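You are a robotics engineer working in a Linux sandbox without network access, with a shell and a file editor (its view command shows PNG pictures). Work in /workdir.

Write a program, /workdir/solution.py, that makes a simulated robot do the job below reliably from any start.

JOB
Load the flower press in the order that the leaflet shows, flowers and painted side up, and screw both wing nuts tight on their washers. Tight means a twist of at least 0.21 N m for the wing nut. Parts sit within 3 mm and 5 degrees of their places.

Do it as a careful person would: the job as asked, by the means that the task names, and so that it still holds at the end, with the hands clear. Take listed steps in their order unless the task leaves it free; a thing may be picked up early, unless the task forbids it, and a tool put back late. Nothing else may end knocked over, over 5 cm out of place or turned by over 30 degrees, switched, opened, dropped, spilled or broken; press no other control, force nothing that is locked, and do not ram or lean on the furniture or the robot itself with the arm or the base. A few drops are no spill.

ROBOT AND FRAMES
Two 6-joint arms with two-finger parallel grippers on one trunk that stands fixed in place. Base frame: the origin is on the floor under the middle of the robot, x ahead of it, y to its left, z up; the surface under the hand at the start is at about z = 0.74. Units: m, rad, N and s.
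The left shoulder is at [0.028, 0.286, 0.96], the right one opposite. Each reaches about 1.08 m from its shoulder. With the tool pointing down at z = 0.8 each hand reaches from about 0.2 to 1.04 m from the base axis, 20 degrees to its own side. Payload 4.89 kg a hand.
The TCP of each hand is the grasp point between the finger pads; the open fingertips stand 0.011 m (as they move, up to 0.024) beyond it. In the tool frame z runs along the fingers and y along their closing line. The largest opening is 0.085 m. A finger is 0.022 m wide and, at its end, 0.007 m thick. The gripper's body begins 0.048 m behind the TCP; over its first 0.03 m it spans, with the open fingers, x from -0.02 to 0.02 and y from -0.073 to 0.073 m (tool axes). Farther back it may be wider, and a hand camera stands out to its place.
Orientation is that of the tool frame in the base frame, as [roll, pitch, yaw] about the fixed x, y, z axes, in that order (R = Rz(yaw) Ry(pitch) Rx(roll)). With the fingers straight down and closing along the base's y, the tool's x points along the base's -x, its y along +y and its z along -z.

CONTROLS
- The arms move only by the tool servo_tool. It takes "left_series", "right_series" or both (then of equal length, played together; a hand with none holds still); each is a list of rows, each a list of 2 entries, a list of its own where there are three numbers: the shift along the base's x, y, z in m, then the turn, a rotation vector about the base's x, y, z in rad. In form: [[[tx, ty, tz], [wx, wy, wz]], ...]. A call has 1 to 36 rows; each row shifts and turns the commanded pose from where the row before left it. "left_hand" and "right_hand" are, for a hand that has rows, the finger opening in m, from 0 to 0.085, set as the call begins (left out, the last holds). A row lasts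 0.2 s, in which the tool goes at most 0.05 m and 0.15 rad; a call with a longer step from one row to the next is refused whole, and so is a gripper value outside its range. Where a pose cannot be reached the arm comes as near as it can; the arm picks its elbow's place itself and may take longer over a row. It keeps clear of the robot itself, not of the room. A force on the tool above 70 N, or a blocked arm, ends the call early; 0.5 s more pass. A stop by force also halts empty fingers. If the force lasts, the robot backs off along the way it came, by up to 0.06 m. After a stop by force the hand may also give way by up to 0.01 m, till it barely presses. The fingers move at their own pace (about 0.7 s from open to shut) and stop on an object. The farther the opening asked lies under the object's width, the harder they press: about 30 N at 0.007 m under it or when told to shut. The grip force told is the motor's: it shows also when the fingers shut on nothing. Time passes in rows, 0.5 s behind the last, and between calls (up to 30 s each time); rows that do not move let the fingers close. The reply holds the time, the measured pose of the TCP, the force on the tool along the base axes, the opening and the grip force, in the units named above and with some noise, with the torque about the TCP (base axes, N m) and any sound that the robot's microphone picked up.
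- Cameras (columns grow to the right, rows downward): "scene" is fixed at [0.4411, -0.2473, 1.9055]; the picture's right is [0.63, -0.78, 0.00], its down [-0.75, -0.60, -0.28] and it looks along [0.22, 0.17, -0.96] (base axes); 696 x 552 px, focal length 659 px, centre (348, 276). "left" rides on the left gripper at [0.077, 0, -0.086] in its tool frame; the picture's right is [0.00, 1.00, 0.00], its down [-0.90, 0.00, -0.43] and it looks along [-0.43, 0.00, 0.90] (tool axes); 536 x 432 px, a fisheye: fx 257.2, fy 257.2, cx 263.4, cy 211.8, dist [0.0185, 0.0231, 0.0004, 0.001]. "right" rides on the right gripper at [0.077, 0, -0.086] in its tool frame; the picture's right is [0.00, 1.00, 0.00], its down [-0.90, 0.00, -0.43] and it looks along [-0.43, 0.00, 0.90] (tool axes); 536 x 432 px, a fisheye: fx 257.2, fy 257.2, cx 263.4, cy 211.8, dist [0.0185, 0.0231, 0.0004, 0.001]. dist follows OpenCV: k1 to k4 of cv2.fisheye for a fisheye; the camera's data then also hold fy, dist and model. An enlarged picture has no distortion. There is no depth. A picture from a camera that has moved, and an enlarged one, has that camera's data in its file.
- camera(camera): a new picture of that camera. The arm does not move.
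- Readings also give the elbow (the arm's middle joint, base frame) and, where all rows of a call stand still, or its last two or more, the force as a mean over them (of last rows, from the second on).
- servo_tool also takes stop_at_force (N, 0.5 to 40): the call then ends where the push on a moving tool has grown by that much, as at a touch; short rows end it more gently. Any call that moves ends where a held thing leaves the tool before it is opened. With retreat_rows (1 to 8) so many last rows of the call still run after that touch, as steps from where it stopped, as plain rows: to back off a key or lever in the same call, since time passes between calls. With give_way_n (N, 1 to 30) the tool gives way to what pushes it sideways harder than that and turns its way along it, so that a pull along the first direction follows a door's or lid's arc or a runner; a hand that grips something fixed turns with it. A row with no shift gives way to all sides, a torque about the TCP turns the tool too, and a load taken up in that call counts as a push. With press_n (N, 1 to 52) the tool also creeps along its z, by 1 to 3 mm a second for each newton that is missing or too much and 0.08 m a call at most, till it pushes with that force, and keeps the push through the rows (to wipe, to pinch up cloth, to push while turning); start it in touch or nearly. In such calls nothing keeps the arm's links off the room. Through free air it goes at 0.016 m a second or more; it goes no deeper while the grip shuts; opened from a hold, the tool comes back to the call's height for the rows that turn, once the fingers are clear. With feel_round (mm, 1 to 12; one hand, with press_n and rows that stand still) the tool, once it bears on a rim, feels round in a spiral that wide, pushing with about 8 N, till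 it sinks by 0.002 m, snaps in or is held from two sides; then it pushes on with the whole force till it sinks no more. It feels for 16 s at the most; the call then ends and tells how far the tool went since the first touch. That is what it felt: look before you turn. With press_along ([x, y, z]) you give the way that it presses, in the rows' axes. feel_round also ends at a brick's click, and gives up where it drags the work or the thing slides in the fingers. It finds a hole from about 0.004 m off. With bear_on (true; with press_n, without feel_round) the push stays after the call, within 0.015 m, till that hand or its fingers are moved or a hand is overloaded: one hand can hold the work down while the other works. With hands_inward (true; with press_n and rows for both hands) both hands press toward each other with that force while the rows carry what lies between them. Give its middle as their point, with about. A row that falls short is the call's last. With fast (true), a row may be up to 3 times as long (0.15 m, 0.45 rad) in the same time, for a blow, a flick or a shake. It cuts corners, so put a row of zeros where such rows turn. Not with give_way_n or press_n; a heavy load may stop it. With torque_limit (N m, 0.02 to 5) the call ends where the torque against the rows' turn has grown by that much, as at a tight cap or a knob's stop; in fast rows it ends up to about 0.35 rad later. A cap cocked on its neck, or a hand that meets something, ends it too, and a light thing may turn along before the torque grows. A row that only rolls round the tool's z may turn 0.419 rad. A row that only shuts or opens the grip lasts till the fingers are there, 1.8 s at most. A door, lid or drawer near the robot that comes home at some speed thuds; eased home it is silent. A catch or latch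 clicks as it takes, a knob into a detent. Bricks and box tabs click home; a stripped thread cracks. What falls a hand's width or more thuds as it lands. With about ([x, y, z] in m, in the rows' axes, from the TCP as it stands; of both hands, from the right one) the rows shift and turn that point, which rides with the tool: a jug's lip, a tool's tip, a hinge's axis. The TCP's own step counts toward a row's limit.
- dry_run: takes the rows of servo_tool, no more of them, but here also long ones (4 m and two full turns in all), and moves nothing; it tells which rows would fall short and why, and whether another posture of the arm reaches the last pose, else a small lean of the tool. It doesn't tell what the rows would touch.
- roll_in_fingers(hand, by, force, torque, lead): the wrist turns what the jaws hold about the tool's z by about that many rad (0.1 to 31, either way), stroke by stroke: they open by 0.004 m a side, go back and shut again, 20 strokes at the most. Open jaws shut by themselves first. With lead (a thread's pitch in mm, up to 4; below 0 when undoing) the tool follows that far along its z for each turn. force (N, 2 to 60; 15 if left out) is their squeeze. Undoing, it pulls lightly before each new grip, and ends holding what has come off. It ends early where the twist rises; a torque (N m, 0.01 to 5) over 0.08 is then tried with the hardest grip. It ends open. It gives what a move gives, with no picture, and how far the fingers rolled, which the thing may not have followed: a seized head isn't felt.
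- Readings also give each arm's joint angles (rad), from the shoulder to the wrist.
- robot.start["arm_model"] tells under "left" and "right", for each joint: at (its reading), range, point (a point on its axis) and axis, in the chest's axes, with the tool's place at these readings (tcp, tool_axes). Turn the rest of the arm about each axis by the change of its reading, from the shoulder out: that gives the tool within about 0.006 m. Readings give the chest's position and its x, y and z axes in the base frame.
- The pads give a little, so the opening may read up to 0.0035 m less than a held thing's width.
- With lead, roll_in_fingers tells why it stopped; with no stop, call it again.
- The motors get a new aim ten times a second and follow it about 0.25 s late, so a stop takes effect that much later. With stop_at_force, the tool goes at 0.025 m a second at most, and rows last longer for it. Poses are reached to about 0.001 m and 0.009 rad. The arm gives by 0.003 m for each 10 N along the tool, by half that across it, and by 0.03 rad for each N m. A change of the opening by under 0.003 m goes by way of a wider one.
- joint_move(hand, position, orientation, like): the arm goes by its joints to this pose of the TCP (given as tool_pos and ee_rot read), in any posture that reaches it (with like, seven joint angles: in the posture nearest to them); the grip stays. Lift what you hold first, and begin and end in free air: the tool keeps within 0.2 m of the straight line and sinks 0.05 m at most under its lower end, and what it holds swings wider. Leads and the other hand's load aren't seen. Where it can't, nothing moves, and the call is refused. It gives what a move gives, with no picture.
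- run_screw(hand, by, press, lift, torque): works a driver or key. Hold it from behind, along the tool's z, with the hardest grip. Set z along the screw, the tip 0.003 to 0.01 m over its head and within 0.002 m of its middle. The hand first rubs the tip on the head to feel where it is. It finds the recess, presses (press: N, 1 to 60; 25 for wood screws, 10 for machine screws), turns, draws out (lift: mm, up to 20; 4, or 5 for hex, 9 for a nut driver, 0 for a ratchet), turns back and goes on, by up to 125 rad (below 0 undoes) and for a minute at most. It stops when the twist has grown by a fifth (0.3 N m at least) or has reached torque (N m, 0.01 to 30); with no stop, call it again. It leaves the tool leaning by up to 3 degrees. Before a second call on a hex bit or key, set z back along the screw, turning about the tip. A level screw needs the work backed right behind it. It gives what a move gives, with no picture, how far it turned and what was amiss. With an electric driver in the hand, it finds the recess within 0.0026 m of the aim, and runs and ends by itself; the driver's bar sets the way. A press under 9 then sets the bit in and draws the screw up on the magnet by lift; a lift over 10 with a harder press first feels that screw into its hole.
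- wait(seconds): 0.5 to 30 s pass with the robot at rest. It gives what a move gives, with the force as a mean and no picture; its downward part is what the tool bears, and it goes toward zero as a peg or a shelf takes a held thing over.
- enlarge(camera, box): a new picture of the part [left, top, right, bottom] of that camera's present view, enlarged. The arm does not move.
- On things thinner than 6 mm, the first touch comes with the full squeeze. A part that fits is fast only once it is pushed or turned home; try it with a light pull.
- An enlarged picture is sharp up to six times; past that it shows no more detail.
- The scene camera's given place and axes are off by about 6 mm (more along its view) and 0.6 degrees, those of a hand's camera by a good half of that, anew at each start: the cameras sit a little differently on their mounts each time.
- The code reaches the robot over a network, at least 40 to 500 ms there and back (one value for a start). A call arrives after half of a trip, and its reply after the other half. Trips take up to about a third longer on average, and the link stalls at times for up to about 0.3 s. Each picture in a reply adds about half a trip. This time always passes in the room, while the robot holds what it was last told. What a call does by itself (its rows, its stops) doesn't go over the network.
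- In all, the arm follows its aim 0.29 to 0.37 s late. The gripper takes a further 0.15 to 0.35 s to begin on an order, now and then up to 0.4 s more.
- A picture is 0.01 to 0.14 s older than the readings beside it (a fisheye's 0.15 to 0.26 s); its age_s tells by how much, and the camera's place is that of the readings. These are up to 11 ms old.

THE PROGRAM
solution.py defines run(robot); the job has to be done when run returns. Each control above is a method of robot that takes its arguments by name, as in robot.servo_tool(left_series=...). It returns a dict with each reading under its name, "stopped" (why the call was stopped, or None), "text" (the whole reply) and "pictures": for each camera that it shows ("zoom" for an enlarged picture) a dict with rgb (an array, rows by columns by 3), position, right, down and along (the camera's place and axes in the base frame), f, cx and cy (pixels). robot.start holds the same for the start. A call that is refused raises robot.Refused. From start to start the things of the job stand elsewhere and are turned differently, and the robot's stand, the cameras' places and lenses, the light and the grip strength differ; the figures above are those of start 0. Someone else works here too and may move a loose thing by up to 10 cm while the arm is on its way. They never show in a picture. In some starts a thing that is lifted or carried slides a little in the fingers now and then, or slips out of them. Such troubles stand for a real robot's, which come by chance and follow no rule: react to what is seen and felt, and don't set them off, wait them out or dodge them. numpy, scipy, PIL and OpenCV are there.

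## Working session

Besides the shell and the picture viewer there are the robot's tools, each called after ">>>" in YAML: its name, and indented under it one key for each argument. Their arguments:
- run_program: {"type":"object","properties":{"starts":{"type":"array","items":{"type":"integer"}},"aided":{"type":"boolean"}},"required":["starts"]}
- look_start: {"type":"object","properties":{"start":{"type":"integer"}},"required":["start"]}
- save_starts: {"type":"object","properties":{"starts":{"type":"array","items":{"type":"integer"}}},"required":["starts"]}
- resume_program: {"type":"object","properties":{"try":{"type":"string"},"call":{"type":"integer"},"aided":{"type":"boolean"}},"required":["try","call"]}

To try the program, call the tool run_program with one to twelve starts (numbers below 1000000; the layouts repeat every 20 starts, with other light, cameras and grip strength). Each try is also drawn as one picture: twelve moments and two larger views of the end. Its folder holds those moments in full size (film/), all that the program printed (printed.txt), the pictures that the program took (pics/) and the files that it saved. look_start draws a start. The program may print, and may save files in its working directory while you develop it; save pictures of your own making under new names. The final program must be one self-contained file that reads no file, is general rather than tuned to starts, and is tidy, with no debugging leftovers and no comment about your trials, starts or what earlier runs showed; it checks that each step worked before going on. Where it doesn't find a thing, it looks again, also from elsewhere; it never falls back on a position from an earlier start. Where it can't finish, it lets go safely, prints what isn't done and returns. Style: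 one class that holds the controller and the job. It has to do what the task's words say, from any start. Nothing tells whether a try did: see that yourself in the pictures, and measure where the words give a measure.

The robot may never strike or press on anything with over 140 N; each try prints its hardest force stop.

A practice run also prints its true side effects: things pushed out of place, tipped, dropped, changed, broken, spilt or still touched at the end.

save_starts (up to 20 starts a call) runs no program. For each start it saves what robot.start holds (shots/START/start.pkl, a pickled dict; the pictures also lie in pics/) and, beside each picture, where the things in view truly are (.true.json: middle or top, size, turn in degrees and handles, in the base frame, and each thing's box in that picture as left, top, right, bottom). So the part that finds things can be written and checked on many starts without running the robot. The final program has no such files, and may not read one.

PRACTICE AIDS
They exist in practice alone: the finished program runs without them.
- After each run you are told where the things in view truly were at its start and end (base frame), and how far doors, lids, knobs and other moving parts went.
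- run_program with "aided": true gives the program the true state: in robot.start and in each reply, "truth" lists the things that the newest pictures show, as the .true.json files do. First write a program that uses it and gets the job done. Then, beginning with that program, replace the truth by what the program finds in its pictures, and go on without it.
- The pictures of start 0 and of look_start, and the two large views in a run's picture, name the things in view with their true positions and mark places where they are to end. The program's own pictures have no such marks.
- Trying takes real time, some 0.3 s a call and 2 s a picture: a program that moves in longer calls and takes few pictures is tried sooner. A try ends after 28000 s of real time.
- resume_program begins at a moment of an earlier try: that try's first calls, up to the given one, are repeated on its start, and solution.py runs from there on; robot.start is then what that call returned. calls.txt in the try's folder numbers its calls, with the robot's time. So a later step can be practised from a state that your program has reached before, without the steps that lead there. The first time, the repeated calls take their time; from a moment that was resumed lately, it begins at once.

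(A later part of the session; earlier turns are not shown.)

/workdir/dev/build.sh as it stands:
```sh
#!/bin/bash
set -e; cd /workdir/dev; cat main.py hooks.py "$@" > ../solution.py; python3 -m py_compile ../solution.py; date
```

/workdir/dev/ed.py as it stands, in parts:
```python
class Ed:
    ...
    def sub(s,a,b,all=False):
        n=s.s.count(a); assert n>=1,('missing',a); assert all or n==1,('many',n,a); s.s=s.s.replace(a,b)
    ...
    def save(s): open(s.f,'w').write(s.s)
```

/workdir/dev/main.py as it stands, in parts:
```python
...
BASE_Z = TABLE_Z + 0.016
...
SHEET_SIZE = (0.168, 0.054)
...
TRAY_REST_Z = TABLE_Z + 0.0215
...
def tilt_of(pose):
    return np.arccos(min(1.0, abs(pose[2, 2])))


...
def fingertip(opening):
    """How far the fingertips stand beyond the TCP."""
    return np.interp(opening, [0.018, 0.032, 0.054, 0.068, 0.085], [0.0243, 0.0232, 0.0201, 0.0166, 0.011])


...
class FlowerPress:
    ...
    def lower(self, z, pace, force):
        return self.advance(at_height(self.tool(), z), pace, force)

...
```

View /workdir/pics/m.png

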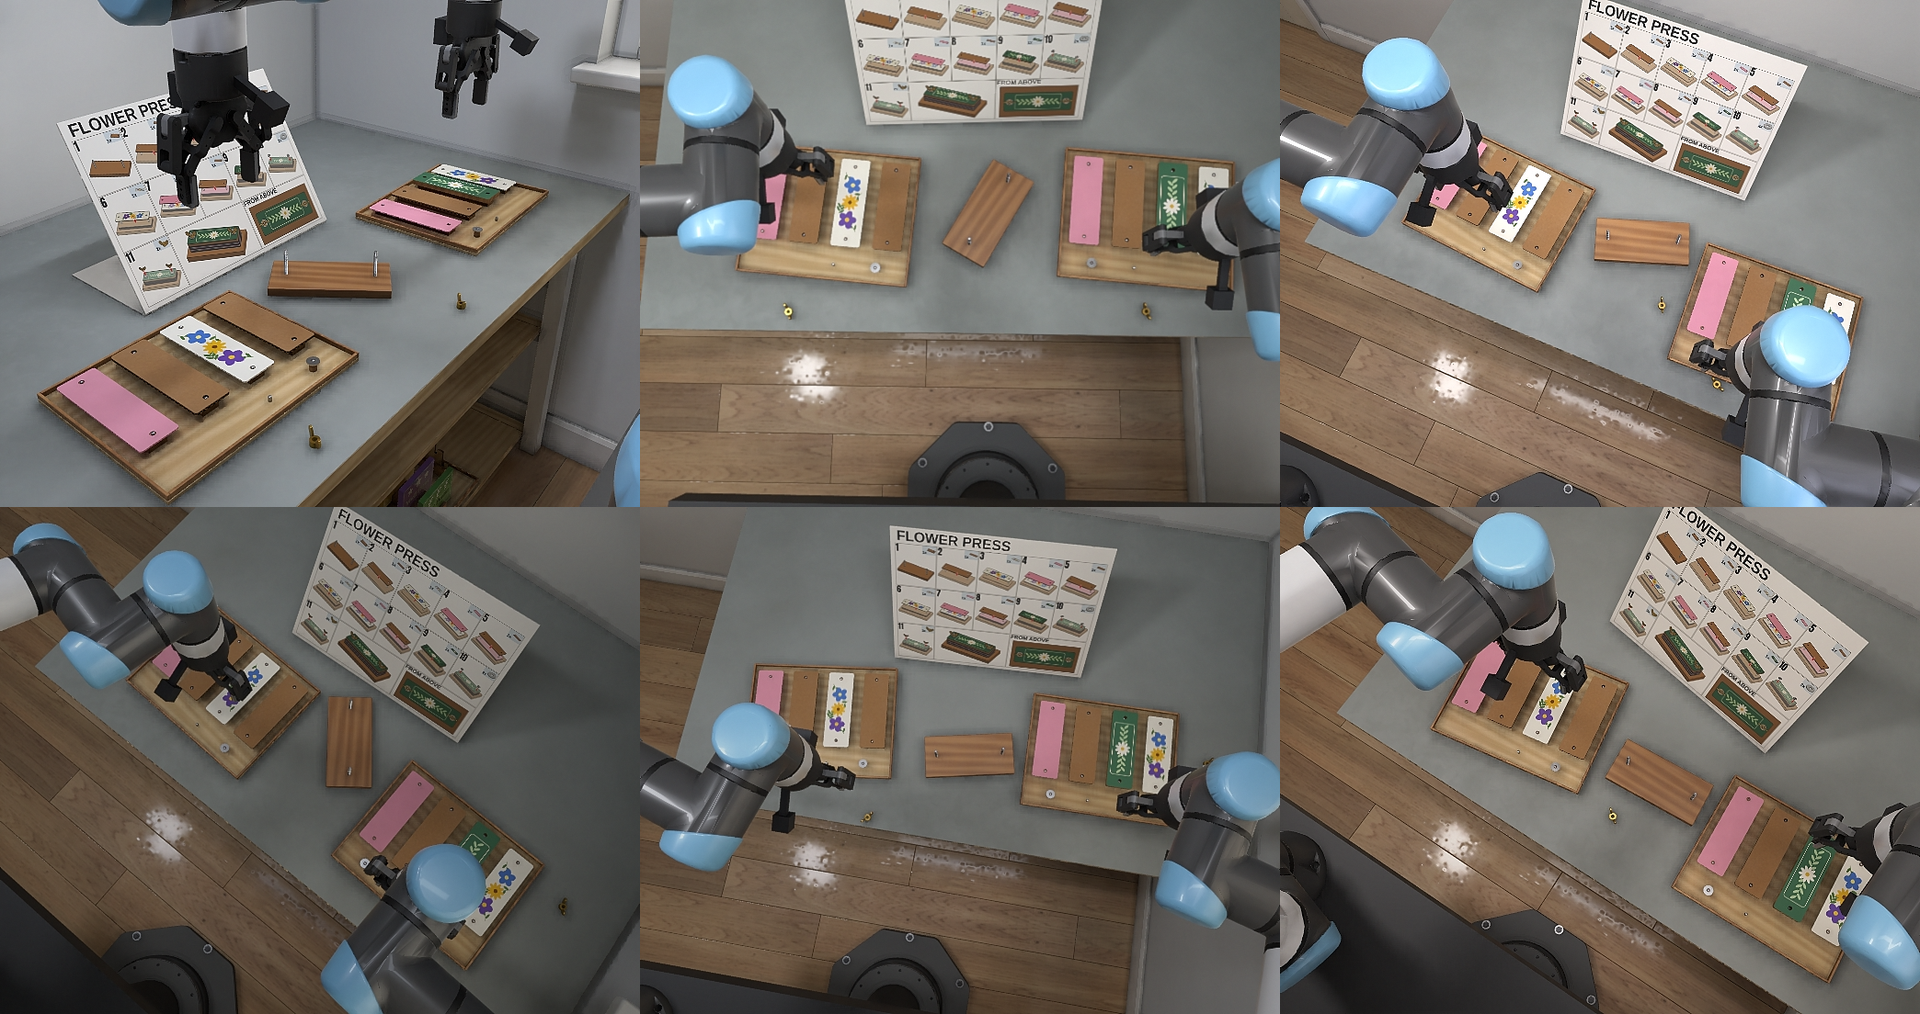

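```bash
cd /workdir/dev; cat ed.py; cp main.py main_v10.py; cat > e15.py <<'EOF'
from ed import Ed
e = Ed()
e.sub("roll = np.clip(roll, -most, np.clip((sheet[1, 3] - self.right_edge + 0.02) / 0.3, 0, most))",
      "roll = np.clip(roll, -most, np.clip((sheet[1, 3] - self.right_edge + 0.02) / 0.3, 0, most))\n        if sheet[1, 3] < self.right_edge + 0.02 and sheet[2, 3] > TRAY_REST_Z - 0.003:\n            roll = min(roll, -0.11)")
e.sub("self.lower(BASE_Z + self.stack + fingertip(SHEET_SIZE[1]) + 0.001, 0.005, 6)",
      "self.lower(BASE_Z + self.stack + fingertip(SHEET_SIZE[1]) + 0.001 + 0.03 * tilt_of(self.held), 0.005, 6)")
e.save()
EOF
python3 e15.py; ./build.sh
```

```text
class Ed:
    def __init__(s,f='/workdir/dev/main.py'): s.f=f; s.s=open(f).read()
    def sub(s,a,b,all=False):
        n=s.s.count(a); assert n>=1,('missing',a); assert all or n==1,('many',n,a); s.s=s.s.replace(a,b)
    def between(s,a,b,new):
        i=s.s.index(a); j=s.s.index(b,i+1); s.s=s.s[:i]+new+s.s[j:]
    def method(s,name,new):
        import re
        m=re.search(r'^    def '+name+r'\(.*?(?=^    def |^    # ---|^\S)',s.s,re.S|re.M); assert m,name
        tail='\n\n' if s.s[m.end()]!=' ' else '\n'
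        s.s=s.s[:m.start()]+(new.strip('\n')+'\n'+tail if new else '')+s.s[m.end():]
    def func(s,name,new):
        import re
        m=re.search(r'^def '+name+r'\(.*?(?=^def |^# ---|^class )',s.s,re.S|re.M); assert m,name
        s.s=s.s[:m.start()]+(new.strip('\n')+'\n\n\n' if new else '')+s.s[m.end():]
    def save(s): open(s.f,'w').write(s.s)
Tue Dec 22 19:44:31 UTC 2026
```

```bash
cd /workdir/dev; python3 - <<'EOF'
from ed import Ed
e = Ed()
e.sub("if sheet[1, 3] < self.right_edge + 0.02 and sheet[2, 3] > TRAY_REST_Z - 0.003:\n            roll = min(roll, -0.11)",
      "if sheet[1, 3] < self.right_edge + 0.02 and sheet[2, 3] > TRAY_REST_Z - 0.003 and tilt_of(sheet) < 0.06:\n            roll = -0.11")
e.save()
EOF
./build.sh
```

```text
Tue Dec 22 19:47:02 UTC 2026
```

>>> run_program:
  starts: [212,213,214,215,216,217,218,219,220,227,228,230]

```text
start 212: the program ran to its end; ended at 854 s after 453 calls; force stops 0; side effects: none; picture: runs/031_start212/film.png
truly, at the start (base frame, m): flower press base middle [0.749, 0.054, 0.77], turned 37.0 degrees; corrugated spacer middle [0.794, 0.249, 0.764], turned 7.0 degrees; flower blotter middle [0.784, 0.326, 0.763], turned 7.0 degrees; pink blotter middle [0.755, -0.151, 0.763], turned 13.0 degrees; corrugated spacer middle [0.772, -0.227, 0.764], turned 13.0 degrees; flower blotter middle [0.807, -0.379, 0.763], turned 13.0 degrees; pink blotter middle [0.765, 0.481, 0.763], turned 7.0 degrees; corrugated spacer middle [0.775, 0.404, 0.764], turned 7.0 degrees; press top board middle [0.79, -0.303, 0.767], turned 13.0 degrees; washer middle [0.675, 0.251, 0.762], turned -83.0 degrees; washer middle [0.644, -0.194, 0.762], turned -77.0 degrees; wing nut middle [0.581,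 0.002, 0.749], turned -29.0 degrees; wing nut middle [0.612, 0.136, 0.749], turned 74.0 degrees; spacer tray middle [0.76, -0.27, 0.753], turned -77.0 degrees; blotter tray middle [0.758, 0.362, 0.753], turned -83.0 degrees
truly, at the end (base frame, m): flower press base middle [0.758, 0.038, 0.77], turned 21.0 degrees; corrugated spacer middle [0.758, 0.037, 0.767], turned 21.0 degrees; flower blotter middle [0.759, 0.037, 0.762], turned 21.0 degrees; pink blotter middle [0.757, 0.038, 0.772], turned 21.0 degrees; corrugated spacer middle [0.758, 0.038, 0.775], turned 21.0 degrees; flower blotter middle [0.758, 0.038, 0.77], turned 21.0 degrees; pink blotter middle [0.758, 0.038, 0.764], turned 21.0 degrees; corrugated spacer middle [0.757, 0.038, 0.759], turned 21.0 degrees; press top board middle [0.758, 0.038, 0.781], turned 21.0 degrees; washer middle [0.823, 0.063, 0.786], turned -93.0 degrees; washer middle [0.693, 0.012, 0.786], turned -85.0 degrees; wing nut middle [0.693, 0.012, 0.796], turned -79.0 degrees; wing nut middle [0.823, 0.063, 0.796], turned 26.0 degrees; blotter tray middle [0.758, 0.362, 0.753], turned -83.0 degrees; spacer tray middle [0.76, -0.27, 0.753], turned -77.0 degrees
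The press is loaded and both wing nuts are tight.

start 213: the program ran to its end; ended at 935 s after 463 calls; force stops 0; side effects: none; picture: runs/031_start213/film.png
truly, at the start (base frame, m): flower press base middle [0.572, -0.062, 0.77], turned 31.0 degrees; corrugated spacer middle [0.713, 0.094, 0.764], turned -2.0 degrees; flower blotter middle [0.716, 0.172, 0.763], turned -2.0 degrees; pink blotter middle [0.676, -0.259, 0.763], turned 8.0 degrees; corrugated spacer middle [0.687, -0.336, 0.764], turned 8.0 degrees; flower blotter middle [0.71, -0.491, 0.763], turned 8.0 degrees; pink blotter middle [0.722, 0.328, 0.763], turned -2.0 degrees; corrugated spacer middle [0.719, 0.25, 0.764], turned -2.0 degrees; press top board middle [0.699, -0.413, 0.767], turned 8.0 degrees; washer middle [0.596, 0.115, 0.762], turned -92.0 degrees; washer middle [0.562, -0.293, 0.762], turned -82.0 degrees; wing nut middle [0.661, 0.472, 0.749], turned -152.0 degrees; wing nut middle [0.714, -0.064, 0.749], turned 52.0 degrees; blotter tray middle [0.696, 0.212, 0.753], turned -92.0 degrees; spacer tray middle [0.671, -0.378, 0.753], turned -82.0 degrees
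truly, at the end (base frame, m): flower press base middle [0.572, -0.062, 0.77], turned 30.0 degrees; corrugated spacer middle [0.572, -0.062, 0.767], turned 30.0 degrees; flower blotter middle [0.572, -0.061, 0.762], turned 30.0 degrees; pink blotter middle [0.572, -0.062, 0.772], turned 30.0 degrees; corrugated spacer middle [0.571, -0.062, 0.775], turned 30.0 degrees; flower blotter middle [0.572, -0.062, 0.77], turned 30.0 degrees; pink blotter middle [0.572, -0.061, 0.764], turned 30.0 degrees; corrugated spacer middle [0.571, -0.062, 0.759], turned 30.0 degrees; press top board middle [0.571, -0.062, 0.781], turned 30.0 degrees; washer middle [0.511, -0.097, 0.786], turned -96.0 degrees; washer middle [0.632, -0.028, 0.786], turned -73.0 degrees; wing nut middle [0.511, -0.096, 0.796], turned 166.0 degrees; wing nut middle [0.632, -0.027, 0.796], turned 12.0 degrees; spacer tray middle [0.671, -0.378, 0.753], turned -82.0 degrees; blotter tray middle [0.696, 0.212, 0.753], turned -92.0 degrees
The press is loaded and both wing nuts are tight.

start 214: the program ran to its end; ended at 839 s after 424 calls; force stops 0; side effects: none; picture: runs/031_start214/film.png
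truly, at the start (base frame, m): flower press base middle [0.635, -0.116, 0.77], turned -11.0 degrees; corrugated spacer middle [0.705, 0.111, 0.764], turned 19.0 degrees; flower blotter middle [0.68, 0.185, 0.763], turned 19.0 degrees; pink blotter middle [0.712, -0.318, 0.763], turned -7.0 degrees; corrugated spacer middle [0.703, -0.396, 0.764], turned -7.0 degrees; flower blotter middle [0.685, -0.551, 0.763], turned -7.0 degrees; pink blotter middle [0.63, 0.333, 0.763], turned 19.0 degrees; corrugated spacer middle [0.655, 0.259, 0.764], turned 19.0 degrees; press top board middle [0.694, -0.473, 0.767], turned -7.0 degrees; washer middle [0.588, 0.09, 0.762], turned -71.0 degrees; washer middle [0.593, -0.321, 0.762], turned -97.0 degrees; wing nut middle [0.489, -0.09, 0.749], turned 40.0 degrees; wing nut middle [0.573, -0.211, 0.749], turned 41.0 degrees; blotter tray middle [0.647, 0.215, 0.753], turned -71.0 degrees; spacer tray middle [0.677, -0.432, 0.753], turned -97.0 degrees; flower press leaflet middle [0.972, -0.059, 0.873], turned -87.0 degrees
truly, at the end (base frame, m): flower press base middle [0.632, -0.12, 0.77], turned -17.0 degrees; corrugated spacer middle [0.633, -0.12, 0.767], turned -17.0 degrees; flower blotter middle [0.631, -0.12, 0.762], turned -17.0 degrees; pink blotter middle [0.632, -0.12, 0.772], turned -17.0 degrees; corrugated spacer middle [0.631, -0.12, 0.775], turned -17.0 degrees; flower blotter middle [0.631, -0.12, 0.77], turned -17.0 degrees; pink blotter middle [0.633, -0.12, 0.764], turned -17.0 degrees; corrugated spacer middle [0.633, -0.12, 0.759], turned -17.0 degrees; press top board middle [0.631, -0.12, 0.781], turned -17.0 degrees; washer middle [0.565, -0.1, 0.786], turned -75.0 degrees; washer middle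 [0.699, -0.142, 0.786], turned -112.0 degrees; wing nut middle [0.565, -0.099, 0.796], turned 0.0 degrees; wing nut middle [0.699, -0.141, 0.796], turned -1.0 degrees; spacer tray middle [0.677, -0.432, 0.753], turned -97.0 degrees; blotter tray middle [0.647, 0.215, 0.753], turned -71.0 degrees
The press is loaded and both wing nuts are tight.

start 215: the program ran to its end; ended at 854 s after 429 calls; force stops 0; side effects: none; picture: runs/031_start215/film.png
truly, at the start (base frame, m): flower press base middle [0.755, -0.012, 0.77], turned -177.0 degrees; corrugated spacer middle [0.734, 0.151, 0.764], turned 3.0 degrees; flower blotter middle [0.73, 0.229, 0.763], turned 3.0 degrees; pink blotter middle [0.713, -0.191, 0.763], turned -1.0 degrees; corrugated spacer middle [0.712, -0.269, 0.764], turned -1.0 degrees; flower blotter middle [0.709, -0.425, 0.763], turned -1.0 degrees; pink blotter middle [0.722, 0.384, 0.763], turned 3.0 degrees; corrugated spacer middle [0.726, 0.307, 0.764], turned 3.0 degrees; press top board middle [0.711, -0.347, 0.767], turned -1.0 degrees; washer middle [0.615, 0.162, 0.762], turned -87.0 degrees; washer middle [0.595, -0.206, 0.762], turned -91.0 degrees; wing nut middle [0.542, -0.034, 0.749], turned 112.0 degrees; wing nut middle [0.774, -0.555, 0.749], turned 87.0 degrees; spacer tray middle [0.689, -0.308, 0.753], turned -91.0 degrees; blotter tray middle [0.706, 0.266, 0.753], turned -87.0 degrees
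truly, at the end (base frame, m): flower press base middle [0.754, -0.01, 0.77], turned -178.0 degrees; corrugated spacer middle [0.754, -0.01, 0.767], turned 2.0 degrees; flower blotter middle [0.754, -0.01, 0.762], turned 2.0 degrees; pink blotter middle [0.754, -0.011, 0.772], turned 2.0 degrees; corrugated spacer middle [0.753, -0.01, 0.775], turned 2.0 degrees; flower blotter middle [0.754, -0.011, 0.77], turned 2.0 degrees; pink blotter middle [0.754, -0.01, 0.764], turned 2.0 degrees; corrugated spacer middle [0.755, -0.01, 0.759], turned 2.0 degrees; press top board middle [0.754, -0.011, 0.781], turned 2.0 degrees; washer middle [0.685, -0.013, 0.786], turned -88.0 degrees; washer middle [0.824, -0.008, 0.786], turned -93.0 degrees; wing nut middle [0.684, -0.013, 0.796], turned 79.0 degrees; wing nut middle [0.824, -0.008, 0.796], turned 102.0 degrees; spacer tray middle [0.689, -0.308, 0.753], turned -91.0 degrees; blotter tray middle [0.706, 0.266, 0.753], turned -87.0 degrees
The press is loaded and both wing nuts are tight.

start 216: the program ran to its end; ended at 945 s after 493 calls; force stops 0; side effects: none; picture: runs/031_start216/film.png
truly, at the start (base frame, m): flower press base middle [0.688, -0.11, 0.77], turned -78.0 degrees; corrugated spacer middle [0.749, 0.108, 0.764], turned 8.0 degrees; flower blotter middle [0.739, 0.185, 0.763], turned 8.0 degrees; pink blotter middle [0.749, -0.274, 0.763], turned 1.0 degrees; corrugated spacer middle [0.75, -0.352, 0.764], turned 1.0 degrees; flower blotter middle [0.753, -0.508, 0.763], turned 1.0 degrees; pink blotter middle [0.719, 0.34, 0.763], turned 8.0 degrees; corrugated spacer middle [0.729, 0.263, 0.764], turned 8.0 degrees; press top board middle [0.752, -0.43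, 0.767], turned 1.0 degrees; washer middle [0.63, 0.109, 0.762], turned -82.0 degrees; washer middle [0.631, -0.293, 0.762], turned -89.0 degrees; wing nut middle [0.52, 0.08, 0.749], turned 140.0 degrees; wing nut middle [0.756, -0.62, 0.749], turned -36.0 degrees; blotter tray middle [0.712, 0.221, 0.753], turned -82.0 degrees; spacer tray middle [0.729, -0.391, 0.753], turned -89.0 degrees
truly, at the end (base frame, m): flower press base middle [0.687, -0.113, 0.77], turned -78.0 degrees; corrugated spacer middle [0.688, -0.113, 0.767], turned -78.0 degrees; flower blotter middle [0.688, -0.113, 0.762], turned -78.0 degrees; pink blotter middle [0.687, -0.113, 0.772], turned -78.0 degrees; corrugated spacer middle [0.688, -0.112, 0.775], turned -78.0 degrees; flower blotter middle [0.687, -0.113, 0.77], turned -78.0 degrees; pink blotter middle [0.687, -0.113, 0.764], turned -77.0 degrees; corrugated spacer middle [0.688, -0.113, 0.759], turned -78.0 degrees; press top board middle [0.687, -0.113, 0.781], turned -77.0 degrees; washer middle [0.672, -0.045, 0.786], turned -74.0 degrees; washer middle [0.702, -0.181, 0.786], turned -87.0 degrees; wing nut middle [0.673, -0.044, 0.796], turned 109.0 degrees; wing nut middle [0.702, -0.181, 0.796], turned -24.0 degrees; spacer tray middle [0.729, -0.391, 0.753], turned -89.0 degrees; blotter tray middle [0.712, 0.221, 0.753], turned -82.0 degrees
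The press is loaded and both wing nuts are tight.

start 217: the program ran to its end; ended at 896 s after 426 calls; force stops 0; side effects: none; picture: runs/031_start217/film.png
truly, at the start (base frame, m): flower press base middle [0.676, 0.022, 0.77], turned 150.0 degrees; corrugated spacer middle [0.683, 0.202, 0.764], turned -5.0 degrees; flower blotter middle [0.689, 0.28, 0.763], turned -5.0 degrees; pink blotter middle [0.7, -0.16, 0.763], turned -5.0 degrees; corrugated spacer middle [0.693, -0.238, 0.764], turned -5.0 degrees; flower blotter middle [0.681, -0.394, 0.763], turned -5.0 degrees; pink blotter middle [0.703, 0.435, 0.763], turned -5.0 degrees; corrugated spacer middle [0.696, 0.358, 0.764], turned -5.0 degrees; press top board middle [0.687, -0.316, 0.767], turned -5.0 degrees; washer middle [0.566, 0.229, 0.762], turned -95.0 degrees; washer middle [0.581, -0.168, 0.762], turned -95.0 degrees; wing nut middle [0.485, 0.388, 0.749], turned 23.0 degrees; wing nut middle [0.494, -0.268, 0.749], turned 17.0 degrees; blotter tray middle [0.671, 0.321, 0.753], turned -95.0 degrees; spacer tray middle [0.668, -0.275, 0.753], turned -95.0 degrees
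truly, at the end (base frame, m): flower press base middle [0.677, 0.022, 0.77], turned 150.0 degrees; corrugated spacer middle [0.677, 0.022, 0.767], turned -30.0 degrees; flower blotter middle [0.677, 0.021, 0.762], turned -31.0 degrees; pink blotter middle [0.678, 0.022, 0.772], turned -31.0 degrees; corrugated spacer middle [0.677, 0.021, 0.775], turned -31.0 degrees; flower blotter middle [0.677, 0.021, 0.77], turned -30.0 degrees; pink blotter middle [0.677, 0.022, 0.764], turned -30.0 degrees; corrugated spacer middle [0.677, 0.021, 0.759], turned -31.0 degrees; press top board middle [0.677, 0.021, 0.781], turned -31.0 degrees; washer middle [0.617, 0.057, 0.786], turned -103.0 degrees; washer middle [0.737, -0.014, 0.786], turned -103.0 degrees; wing nut middle [0.617, 0.057, 0.796], turned -18.0 degrees; wing nut middle [0.737, -0.014, 0.796], turned -13.0 degrees; blotter tray middle [0.671, 0.321, 0.753], turned -95.0 degrees; spacer tray middle [0.668, -0.275, 0.753], turned -95.0 degrees
The press is loaded and both wing nuts are tight.

start 218: the program ran to its end; ended at 875 s after 445 calls; force stops 0; side effects: none; picture: runs/031_start218/film.png
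truly, at the start (base frame, m): flower press base middle [0.57, 0.017, 0.77], turned -94.0 degrees; corrugated spacer middle [0.57, 0.203, 0.764], turned 4.0 degrees; flower blotter middle [0.565, 0.281, 0.763], turned 4.0 degrees; pink blotter middle [0.566, -0.164, 0.763], turned 1.0 degrees; corrugated spacer middle [0.567, -0.242, 0.764], turned 1.0 degrees; flower blotter middle [0.569, -0.398, 0.763], turned 1.0 degrees; pink blotter middle [0.554, 0.436, 0.763], turned 4.0 degrees; corrugated spacer middle [0.56, 0.359, 0.764], turned 4.0 degrees; press top board middle [0.568, -0.32, 0.767], turned 1.0 degrees; washer middle [0.451, 0.212, 0.762], turned -86.0 degrees; washer middle [0.448, -0.182, 0.762], turned -89.0 degrees; wing nut middle [0.386, -0.005, 0.749], turned -130.0 degrees; wing nut middle [0.46, -0.055, 0.749], turned -170.0 degrees; spacer tray middle [0.545, -0.281, 0.753], turned -89.0 degrees; blotter tray middle [0.54, 0.318, 0.753], turned -86.0 degrees; flower press leaflet middle [0.865, -0.081, 0.873], turned -87.0 degrees
truly, at the end (base frame, m): flower press base middle [0.568, 0.018, 0.77], turned -93.0 degrees; corrugated spacer middle [0.568, 0.017, 0.767], turned 87.0 degrees; flower blotter middle [0.567, 0.018, 0.762], turned 87.0 degrees; pink blotter middle [0.568, 0.017, 0.772], turned 87.0 degrees; corrugated spacer middle [0.568, 0.017, 0.775], turned 87.0 degrees; flower blotter middle [0.568, 0.018, 0.77], turned 87.0 degrees; pink blotter middle [0.568, 0.017, 0.764], turned 87.0 degrees; corrugated spacer middle [0.567, 0.018, 0.759], turned 87.0 degrees; press top board middle [0.568, 0.017, 0.781], turned 87.0 degrees; washer middle [0.572, 0.088, 0.786], turned -80.0 degrees; washer middle [0.565, -0.052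, 0.786], turned -88.0 degrees; wing nut middle [0.571, 0.088, 0.796], turned -158.0 degrees; wing nut middle [0.565, -0.052, 0.796], turned 156.0 degrees; blotter tray middle [0.54, 0.318, 0.753], turned -86.0 degrees; spacer tray middle [0.545, -0.281, 0.753], turned -89.0 degrees
The press is loaded and both wing nuts are tight.

start 219: the program ran to its end; ended at 883 s after 476 calls; force stops 0; side effects: none; picture: runs/031_start219/film.png
truly, at the start (base frame, m): flower press base middle [0.68, 0.012, 0.77], turned 148.0 degrees; corrugated spacer middle [0.744, 0.171, 0.764], turned -3.0 degrees; flower blotter middle [0.747, 0.249, 0.763], turned -3.0 degrees; pink blotter middle [0.717, -0.145, 0.763], turned -1.0 degrees; corrugated spacer middle [0.715, -0.223, 0.764], turned -1.0 degrees; flower blotter middle [0.712, -0.379, 0.763], turned -1.0 degrees; pink blotter middle [0.754, 0.405, 0.763], turned -3.0 degrees; corrugated spacer middle [0.751, 0.327, 0.764], turned -3.0 degrees; press top board middle [0.713, -0.301, 0.767], turned -1.0 degrees; washer middle [0.627, 0.193, 0.762], turned -93.0 degrees; washer middle [0.599, -0.16, 0.762], turned -91.0 degrees; wing nut middle [0.542, 0.347, 0.749], turned -105.0 degrees; wing nut middle [0.534, -0.12, 0.749], turned 161.0 degrees; blotter tray middle [0.727, 0.289, 0.753], turned -93.0 degrees; spacer tray middle [0.692, -0.262, 0.753], turned -91.0 degrees
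truly, at the end (base frame, m): flower press base middle [0.682, 0.011, 0.77], turned 149.0 degrees; corrugated spacer middle [0.681, 0.011, 0.767], turned -31.0 degrees; flower blotter middle [0.682, 0.01, 0.762], turned -31.0 degrees; pink blotter middle [0.683, 0.011, 0.772], turned -31.0 degrees; corrugated spacer middle [0.682, 0.01, 0.775], turned -31.0 degrees; flower blotter middle [0.682, 0.01, 0.77], turned -31.0 degrees; pink blotter middle [0.683, 0.01, 0.764], turned -31.0 degrees; corrugated spacer middle [0.683, 0.01, 0.759], turned -31.0 degrees; press top board middle [0.682, 0.01, 0.781], turned -32.0 degrees; washer middle [0.622, 0.047, 0.786], turned -96.0 degrees; washer middle [0.742, -0.026, 0.786], turned -91.0 degrees; wing nut middle [0.622, 0.047, 0.796], turned -144.0 degrees; wing nut middle [0.742, -0.026, 0.796], turned 135.0 degrees; spacer tray middle [0.692, -0.262, 0.753], turned -91.0 degrees; blotter tray middle [0.727, 0.289, 0.753], turned -93.0 degrees
The press is loaded and both wing nuts are tight.

start 220: the program ran to its end; ended at 1239 s after 648 calls; force stops 0; side effects: none; picture: runs/031_start220/film.png
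truly, at the start (base frame, m): flower press base middle [0.777, -0.057, 0.77], turned 37.0 degrees; corrugated spacer middle [0.726, 0.104, 0.764], turned -3.0 degrees; flower blotter middle [0.73, 0.182, 0.763], turned -3.0 degrees; pink blotter middle [0.719, -0.217, 0.763], turned -2.0 degrees; corrugated spacer middle [0.716, -0.295, 0.764], turned -2.0 degrees; flower blotter middle [0.709, -0.451, 0.763], turned -2.0 degrees; pink blotter middle [0.739, 0.338, 0.763], turned -3.0 degrees; corrugated spacer middle [0.735, 0.26, 0.764], turned -3.0 degrees; press top board middle [0.713, -0.373, 0.767], turned -2.0 degrees; washer middle [0.609, 0.128, 0.762], turned -93.0 degrees; washer middle [0.6, -0.229, 0.762], turned -92.0 degrees; wing nut middle [0.741, 0.455, 0.749], turned -106.0 degrees; wing nut middle [0.768, -0.568, 0.749], turned -155.0 degrees; blotter tray middle [0.711, 0.222, 0.753], turned -93.0 degrees; spacer tray middle [0.692, -0.333, 0.753], turned -92.0 degrees; flower press leaflet middle [1.0, -0.016, 0.873], turned -88.0 degrees
truly, at the end (base frame, m): flower press base middle [0.777, -0.057, 0.77], turned 37.0 degrees; corrugated spacer middle [0.777, -0.057, 0.767], turned 37.0 degrees; flower blotter middle [0.778, -0.058, 0.762], turned 37.0 degrees; corrugated spacer middle [0.778, -0.058, 0.774], turned 37.0 degrees; flower blotter middle [0.777, -0.057, 0.77], turned 37.0 degrees; corrugated spacer middle [0.777, -0.057, 0.759], turned 37.0 degrees; press top board middle [0.777, -0.058, 0.781], turned 37.0 degrees; washer middle [0.721, -0.099, 0.786], turned -96.0 degrees; washer middle [0.833, -0.015, 0.786], turned -99.0 degrees; wing nut middle [0.741, 0.455, 0.749], turned -106.0 degrees; wing nut middle [0.772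, -0.152, 0.746], turned 149.0 degrees; spacer tray middle [0.692, -0.333, 0.753], turned -92.0 degrees; blotter tray middle [0.711, 0.222, 0.753], turned -93.0 degrees
Stopped: the press base is not in sight. Not done: setting on wing nut 1, setting on wing nut 2, tightening wing nut 2, tightening wing nut 1, checking wing nut 2

start 227: the program ran to its end; ended at 853 s after 426 calls; force stops 0; side effects: none; picture: runs/031_start227/film.png
truly, at the start (base frame, m): flower press base middle [0.651, 0.041, 0.77], turned 36.0 degrees; corrugated spacer middle [0.642, 0.217, 0.764], turned -1.0 degrees; flower blotter middle [0.644, 0.295, 0.763], turned -1.0 degrees; pink blotter middle [0.661, -0.221, 0.763], turned 2.0 degrees; corrugated spacer middle [0.663, -0.299, 0.764], turned 2.0 degrees; flower blotter middle [0.667, -0.455, 0.763], turned 2.0 degrees; pink blotter middle [0.647, 0.451, 0.763], turned -1.0 degrees; corrugated spacer middle [0.646, 0.373, 0.764], turned -1.0 degrees; press top board middle [0.665, -0.377, 0.767], turned 2.0 degrees; washer middle [0.525, 0.236, 0.762], turned -91.0 degrees; washer middle [0.543, -0.241, 0.762], turned -88.0 degrees; wing nut middle [0.442, 0.333, 0.749], turned 151.0 degrees; wing nut middle [0.456, -0.027, 0.749], turned 137.0 degrees; blotter tray middle [0.623, 0.334, 0.753], turned -91.0 degrees; spacer tray middle [0.642, -0.338, 0.753], turned -88.0 degrees
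truly, at the end (base frame, m): flower press base middle [0.651, 0.04, 0.77], turned 36.0 degrees; corrugated spacer middle [0.651, 0.039, 0.767], turned 36.0 degrees; flower blotter middle [0.65, 0.04, 0.762], turned 36.0 degrees; pink blotter middle [0.651, 0.039, 0.772], turned 35.0 degrees; corrugated spacer middle [0.651, 0.039, 0.775], turned 36.0 degrees; flower blotter middle [0.651, 0.04, 0.77], turned 36.0 degrees; pink blotter middle [0.65, 0.039, 0.764], turned 36.0 degrees; corrugated spacer middle [0.65, 0.039, 0.759], turned 36.0 degrees; press top board middle [0.651, 0.039, 0.781], turned 36.0 degrees; washer middle [0.708, 0.081, 0.786], turned -91.0 degrees; washer middle [0.595, -0.001, 0.786], turned -87.0 degrees; wing nut middle [0.594, -0.002, 0.796], turned 122.0 degrees; wing nut middle [0.707, 0.081, 0.796], turned 104.0 degrees; blotter tray middle [0.623, 0.334, 0.753], turned -91.0 degrees; spacer tray middle [0.642, -0.338, 0.753], turned -88.0 degrees
The press is loaded and both wing nuts are tight.

start 228: the program ran to its end; ended at 841 s after 527 calls; force stops 0; side effects: none; picture: runs/031_start228/film.png
truly, at the start (base frame, m): flower press base middle [0.763, 0.028, 0.77], turned -71.0 degrees; corrugated spacer middle [0.734, 0.211, 0.764], turned -5.0 degrees; flower blotter middle [0.741, 0.289, 0.763], turned -5.0 degrees; pink blotter middle [0.709, -0.14, 0.763], turned 2.0 degrees; corrugated spacer middle [0.711, -0.218, 0.764], turned 2.0 degrees; flower blotter middle [0.715, -0.374, 0.763], turned 2.0 degrees; pink blotter middle [0.754, 0.444, 0.763], turned -5.0 degrees; corrugated spacer middle [0.747, 0.367, 0.764], turned -5.0 degrees; press top board middle [0.713, -0.296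, 0.766], turned 2.0 degrees; washer middle [0.618, 0.238, 0.762], turned -95.0 degrees; washer middle [0.591, -0.16, 0.762], turned -88.0 degrees; wing nut middle [0.655, -0.055, 0.749], turned -156.0 degrees; wing nut middle [0.552, -0.204, 0.749], turned 60.0 degrees; blotter tray middle [0.722, 0.329, 0.753], turned -95.0 degrees; spacer tray middle [0.69, -0.257, 0.753], turned -88.0 degrees
truly, at the end (base frame, m): flower press base middle [0.742, 0.127, 0.77], turned -46.0 degrees; corrugated spacer middle [0.743, 0.126, 0.767], turned -46.0 degrees; flower blotter middle [0.742, 0.126, 0.762], turned -46.0 degrees; pink blotter middle [0.742, 0.127, 0.771], turned -46.0 degrees; corrugated spacer middle [0.742, 0.127, 0.774], turned -46.0 degrees; flower blotter middle [0.742, 0.127, 0.77], turned -46.0 degrees; pink blotter middle [0.742, 0.127, 0.764], turned -46.0 degrees; corrugated spacer middle [0.742, 0.126, 0.759], turned -46.0 degrees; press top board middle [0.742, 0.127, 0.781], turned -46.0 degrees; washer middle [0.693, 0.177, 0.786], turned -79.0 degrees; washer middle [0.791, 0.077, 0.786], turned -63.0 degrees; wing nut middle [0.791, 0.077, 0.802], turned -159.0 degrees; wing nut middle [0.552, -0.204, 0.749], turned 60.0 degrees; blotter tray middle [0.715, 0.389, 0.753], turned -95.0 degrees; spacer tray middle [0.69, -0.257, 0.753], turned -88.0 degrees
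Stopped: the press base is not in sight. Not done: setting on wing nut 1, setting on wing nut 2, tightening wing nut 2, tightening wing nut 1, checking wing nut 2

start 230: the program ran to its end; ended at 862 s after 491 calls; force stops 0; side effects: none; picture: runs/031_start230/film.png
truly, at the start (base frame, m): flower press base middle [0.573, -0.051, 0.77], turned -87.0 degrees; corrugated spacer middle [0.608, 0.132, 0.764], turned 8.0 degrees; flower blotter middle [0.597, 0.209, 0.763], turned 8.0 degrees; pink blotter middle [0.562, -0.213, 0.763], turned 1.0 degrees; corrugated spacer middle [0.563, -0.291, 0.764], turned 1.0 degrees; flower blotter middle [0.565, -0.447, 0.763], turned 1.0 degrees; pink blotter middle [0.574, 0.363, 0.763], turned 8.0 degrees; corrugated spacer middle [0.585, 0.286, 0.764], turned 8.0 degrees; press top board middle [0.564, -0.369, 0.767], turned 1.0 degrees; washer middle [0.489, 0.132, 0.762], turned -82.0 degrees; washer middle [0.444, -0.232, 0.762], turned -89.0 degrees; wing nut middle [0.469, -0.011, 0.749], turned -130.0 degrees; wing nut middle [0.609, -0.554, 0.749], turned 81.0 degrees; spacer tray middle [0.541, -0.33, 0.753], turned -89.0 degrees; blotter tray middle [0.569, 0.245, 0.753], turned -82.0 degrees
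truly, at the end (base frame, m): flower press base middle [0.574, -0.051, 0.77], turned -89.0 degrees; corrugated spacer middle [0.573, -0.05, 0.767], turned -89.0 degrees; flower blotter middle [0.574, -0.051, 0.762], turned -88.0 degrees; pink blotter middle [0.574, -0.051, 0.772], turned -88.0 degrees; corrugated spacer middle [0.573, -0.051, 0.775], turned -88.0 degrees; flower blotter middle [0.574, -0.051, 0.77], turned -88.0 degrees; pink blotter middle [0.573, -0.051, 0.764], turned -89.0 degrees; corrugated spacer middle [0.574, -0.051, 0.759], turned -88.0 degrees; press top board middle [0.573, -0.051, 0.781], turned -89.0 degrees; washer middle [0.575, -0.12, 0.786], turned -73.0 degrees; washer middle [0.572, 0.019, 0.786], turned -89.0 degrees; wing nut middle [0.572, 0.019, 0.796], turned -157.0 degrees; wing nut middle [0.575, -0.121, 0.796], turned 94.0 degrees; spacer tray middle [0.541, -0.33, 0.753], turned -89.0 degrees; blotter tray middle [0.569, 0.245, 0.753], turned -82.0 degrees
The press is loaded and both wing nuts are tight.
```

```bash
cd /workdir
for s in 212 213 214 215 216 217 218 219 220 227 228 230; do echo "$s: $(grep -c SETBACK runs/031_start$s/log.txt) setbacks, blocked $(grep -c 'arm was blocked' runs/031_start$s/log.txt)"; done; awk '/STEP setting on wing nut 1/{p=1} p' runs/031_start228/log.txt | grep -v settled | cut -c1-230 | head -60
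```

```text
212: 0 setbacks, blocked 0
213: 1 setbacks, blocked 0
214: 0 setbacks, blocked 0
215: 0 setbacks, blocked 0
216: 0 setbacks, blocked 0
217: 0 setbacks, blocked 0
218: 1 setbacks, blocked 0
219: 0 setbacks, blocked 0
220: 10 setbacks, blocked 0
227: 0 setbacks, blocked 0
228: 10 setbacks, blocked 0
230: 1 setbacks, blocked 0
[238 373s v79] STEP setting on wing nut 1
[241 380s v80] wing nut [([0.655, -0.06, 0.753], 0.0, 1.18), ([0.553, -0.205, 0.753], 0.0, 0.67)]
[243 384s v81] wing nut [([0.655, -0.055, 0.753], 0.0, 0.65)]
[244 384s v82] small wing nut [ 0.6548 -0.055   0.7482] 0.411 support 0.94
[246 388s v83] base [0.7633 0.0293 0.756 ] -1.2471 support 1.0 3
[247 388s v84] bolt [ 0.7854 -0.0368  0.8005] [-0.11  0.31 -0.  ] support 1.0
[249 393s v85] wing nut [([0.655, -0.055, 0.753], 0.0, 0.73)]
[250 393s v86] small wing nut [ 0.655  -0.0551  0.7482] 0.412 support 0.92
[254 403s v86] take depth -0.0018 along 0 lean 0.0
[255 404s v86] grip 0.0029 38.2 [0.0, 0.5, -0.1] [ 0.59  0.   26.16]
[258 407s v88] held [ 0.58 -0.   24.54] [-0.  2.  1.] support 0.58
[258 407s v88] board [ 0.6 -0.7 -0.3] support 0.91
[260 410s v88] stopped: stopped in row 4 (right hand): the force on the tool changed by as much as was asked; the  [0.7855, -0.037, 0.8295]
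[260 410s v88] in: short 0.004
[261 412s v88] pressed: short 0.0039 [-0.2 -0.3] [0.0, 0.0, 3.6] 
[262 429s v88] felt: short 0.0035 [-1.7  1.6] [1.4, 2.0, 1.6] chest axes: [[1.0, 0.0, 0.0], [0.0, 1.0, -0.0001], [0.0, 0.0001, 1.0]]
[265 432s v89] base [0.7633 0.0293 0.756 ] -1.2471 support 0.0 3
[267 434s v90] base contrast [0.846 0.008] 0.57
[271 440s v92] base contrast [0.758 0.002] 0.54
[274 445s v93] stopped: stopped in row 5 (right hand): the held thing left the tool; the commanded pose is now the [0.7389, 0.1204, 0.934]
[274 445s v93] SETBACK the part has slipped out of the fingers
[278 450s v94] base [0.7633 0.0293 0.756 ] -1.2471 support 0.0 3
[280 452s v95] base contrast [0.742 0.128] 0.73
[282 455s v96] base [0.7418 0.1274 0.7559] -0.805 support 0.63 3
[284 458s v97] base contrast [0.744 0.126] 0.72
[286 461s v98] base [0.7417 0.1275 0.7558] -0.8041 support 0.66 3
[288 464s v99] base contrast [0.742 0.126] 0.74
[290 467s v100] base [0.7418 0.1276 0.756 ] -0.8045 support 0.64 3
[292 470s v101] base contrast [0.776 0.092] 0.45
[294 474s v102] base [0.7545 0.1141 0.7575] -0.8049 support 0.32 3
[296 477s v103] base contrast [ 0.652 -0.14 ] 0.46
[298 480s v104] base contrast [0.728 0.14 ] 0.61
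[300 483s v105] base [0.7416 0.1273 0.756 ] -0.8019 support 0.66 3
[302 487s v106] SETBACK the press base is not in sight
[306 493s v107] base [0.7633 0.0293 0.756 ] -1.2471 support 0.0 3
[308 495s v108] base contrast [0.742 0.128] 0.73
[310 498s v109] base [0.7417 0.1275 0.7561] -0.8035 support 0.65 3
[312 501s v110] base contrast [0.744 0.126] 0.73
[314 504s v111] base [0.7419 0.1276 0.7558] -0.8036 support 0.65 3
[316 507s v112] base contrast [0.742 0.126] 0.74
[318 510s v113] base [0.742  0.1274 0.7558] -0.8037 support 0.64 3
[322 517s v115] base contrast [ 0.652 -0.14 ] 0.46
[324 520s v116] base contrast [0.728 0.14 ] 0.6
[326 522s v117] base [0.7416 0.1274 0.7557] -0.8036 support 0.65 3
[328 526s v118] SETBACK the press base is not in sight
[332 532s v119] base [0.7633 0.0293 0.756 ] -1.2471 support 0.0 3
[334 535s v120] base contrast [0.742 0.128] 0.73
[336 538s v121] base [0.7416 0.1275 0.7561] -0.8033 support 0.66 3
[338 541s v122] base contrast [0.744 0.126] 0.73
[340 544s v123] base [0.742  0.1276 0.756 ] -0.8043 support 0.63 3
[342 547s v124] base contrast [0.742 0.126] 0.75
[344 550s v125] base [0.7418 0.1274 0.756 ] -0.8035 support 0.66 3
[346 554s v126] base contrast [0.776 0.092] 0.46
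[348 557s v127] base [0.7545 0.1139 0.7573] -0.8042 support 0.3 3
[350 561s v128] base contrast [ 0.652 -0.14 ] 0.46
[352 564s v129] base contrast [0.73 0.14] 0.6
[354 566s v130] base [0.7413 0.1275 0.7558] -0.8031 support 0.66 3
[356 570s v131] SETBACK the press base is not in sight
[360 576s v132] base [0.7633 0.0293 0.756 ] -1.2471 support 0.0 3
[362 579s v133] base contrast [0.742 0.128] 0.73
```

```bash
cd /workdir; awk '/STEP setting on wing nut 1/{p=1} p' runs/031_start220/log.txt | grep -v settled | cut -c1-200 | head -70
```

```text
[257 504s v82] STEP setting on wing nut 1
[260 513s v83] wing nut [([0.762, -0.561, 0.753], 0.0, 0.91)]
[262 518s v84] wing nut [([0.768, -0.567, 0.753], 0.0, 1.58)]
[263 518s v85] small wing nut [ 0.7679 -0.5679  0.7486] 0.431 support 0.96
[266 526s v86] base [ 0.7772 -0.0576  0.756 ] 0.6507 support 1.0 3
[267 526s v87] bolt [ 0.8331 -0.0154  0.8005] [ 0.18 -0.21 -0.  ] support 1.0
[269 532s v88] wing nut [([0.768, -0.568, 0.753], 0.0, 1.63)]
[270 532s v89] small wing nut [ 0.7678 -0.5677  0.7492] 0.432 support 0.95
[275 545s v89] take depth -0.0037 along 0 lean 0.45
[276 546s v89] grip 0.0029 27.8 [-0.5, -0.7, -0.9] [ 1.37  0.   27.46]
[277 550s v89] stopped: stopped in row 11 (right hand): the held thing left the tool; the commanded pose is now th [0.7813, -0.4015, 0.8523]
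[277 550s v89] SETBACK the part has slipped out of the fingers
[281 556s v90] base [ 0.7773 -0.0578  0.756 ] 0.6518 support 1.0 3
[282 556s v91] small wing nut [ 0.833  -0.0146  0.7822] 0.74 support 0.29
[284 562s v92] wing nut [([0.757, -0.542, 0.753], 0.0, 1.01), ([0.737, -0.546, 0.753], 0.0, 0.77), ([0.791, -0.233, 0.753], 0.0, 0.57)]
[286 566s v93] wing nut [([0.757, -0.542, 0.753], 0.0, 1.09), ([0.737, -0.547, 0.753], 0.0, 0.96)]
[287 566s v94] small wing nut [ 0.7573 -0.5422  0.7216] 0.98 support 0.28
[289 573s v95] base [ 0.7776 -0.0576  0.756 ] 0.6516 support 1.0 3
[290 573s v96] bolt [ 0.8333 -0.0154  0.8005] [ 0.05 -0.23 -0.  ] support 1.0
[292 580s v97] wing nut [([0.757, -0.542, 0.753], 0.0, 1.03), ([0.737, -0.548, 0.753], 0.0, 0.99)]
[293 580s v98] small wing nut [ 0.7584 -0.5414  0.7233] 0.954 support 0.26
[297 595s v98] stopped: stopped in row 21 (right hand): the force on the tool changed by as much as was asked; the [0.7455, -0.5415, 0.7649]
[297 595s v98] fallen: corner [ 0.7458 -0.5428  0.7411]
[298 597s v98] grip 0.0314 18.8 [0.2, -0.6, 2.9] [ 8.68  0.   23.45]
[301 607s v98] TEXT heard: thud
[301 607s v98] stopped: stopped in row 25 (right hand): the held thing left the tool; the commanded pose is now th [0.7869, -0.0887, 0.8841]
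[301 607s v98] SETBACK the part has slipped out of the fingers
[305 615s v99] base [ 0.7775 -0.0577  0.756 ] 0.6516 support 1.0 3
[306 615s v100] small wing nut [ 0.8327 -0.0128  0.7809] 0.772 support 0.26
[308 620s v101] wing nut [([0.779, -0.16, 0.753], 0.0, 0.93)]
[310 624s v102] wing nut [([0.782, -0.157, 0.753], 0.0, 1.02), ([0.762, -0.147, 0.753], 0.0, 0.66)]
[311 624s v103] small wing nut [ 0.7853 -0.1549  0.7238] 0.189 support 0.25
[313 629s v104] wing nut [([0.758, -0.15, 0.753], 0.0, 1.02), ([0.778, -0.158, 0.753], 0.0, 0.69)]
[315 634s v105] wing nut [([0.782, -0.156, 0.753], 0.0, 0.98), ([0.762, -0.146, 0.753], 0.0, 0.73)]
[317 636s v106] wing nut [([0.782, -0.156, 0.753], 0.0, 1.02), ([0.762, -0.146, 0.753], 0.0, 0.65)]
[318 636s v107] small wing nut [ 0.7828 -0.1561  0.728 ] 0.195 support 0.25
[320 640s v108] wing nut [([0.782, -0.156, 0.753], 0.0, 1.05), ([0.763, -0.146, 0.753], 0.0, 0.62)]
[321 640s v109] small wing nut [ 0.7856 -0.1551  0.7216] 0.184 support 0.25
[324 647s v110] wing nut [([0.737, 0.451, 0.753], 0.0, 1.14), ([0.608, 0.132, 0.753], 0.0, 0.6)]
[326 652s v111] wing nut [([0.741, 0.455, 0.753], 0.0, 1.46)]
[327 652s v112] small wing nut [0.7411 0.4552 0.7484] 1.296 support 0.91
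[329 658s v113] base [ 0.7777 -0.0579  0.756 ] 0.6438 support 0.63 3
[329 658s v113] base [ 0.7777 -0.0578  0.7561] 0.6437 support 0.63 3
[331 662s v114] base contrast [ 0.776 -0.058] 0.76
[333 666s v115] base [ 0.7774 -0.0573  0.7562] 0.6474 support 1.0 3
[335 669s v116] base [ 0.7778 -0.0578  0.7562] 0.6431 support 0.67 3
[337 673s v117] base contrast [ 0.776 -0.058] 0.77
[339 676s v118] base [ 0.7774 -0.0575  0.7562] 0.6471 support 1.0 3
[341 680s v119] base [ 0.7777 -0.0578  0.7558] 0.6448 support 0.61 3
[343 684s v120] base contrast [ 0.778 -0.058] 0.75
[345 687s v121] base [ 0.7771 -0.0574  0.7562] 0.648 support 1.0 3
[347 690s v122] base [ 0.7781 -0.0584  0.7559] 0.6437 support 0.56 3
[347 690s v122] base contrast [ 0.774 -0.06 ] 0.52
[349 694s v123] base [ 0.7772 -0.0573  0.7561] 0.6476 support 1.0 3
[351 697s v124] base [ 0.7778 -0.0578  0.7561] 0.6441 support 0.63 3
[353 700s v125] base contrast [ 0.768 -0.064] 0.69
[355 704s v126] base [ 0.7773 -0.0574  0.7562] 0.647 support 1.0 3
[357 707s v127] base [ 0.7779 -0.0583  0.756 ] 0.6461 support 0.47 3
[359 711s v128] base contrast [ 0.734 -0.09 ] 0.5
[361 715s v129] base [ 0.7559 -0.0738  0.7559] 0.6481 support 0.59 3
[365 723s v131] SETBACK the press base is not in sight
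[369 731s v132] base [ 0.7782 -0.058   0.756 ] 0.6449 support 0.52 3
[369 731s v132] base [ 0.7781 -0.058   0.756 ] 0.6448 support 0.52 3
[371 734s v133] base contrast [ 0.776 -0.058] 0.77
[373 738s v134] base [ 0.7773 -0.0575  0.756 ] 0.6476 support 1.0 3
[375 741s v135] base [ 0.7773 -0.0575  0.7559] 0.6472 support 0.33 3
[377 745s v136] base contrast [ 0.776 -0.058] 0.77
[379 749s v137] base [ 0.7773 -0.0575  0.7563] 0.6478 support 1.0 3
[381 752s v138] base [ 0.7782 -0.0579  0.756 ] 0.6469 support 0.5 3
[383 756s v139] base contrast [ 0.778 -0.058] 0.76
```

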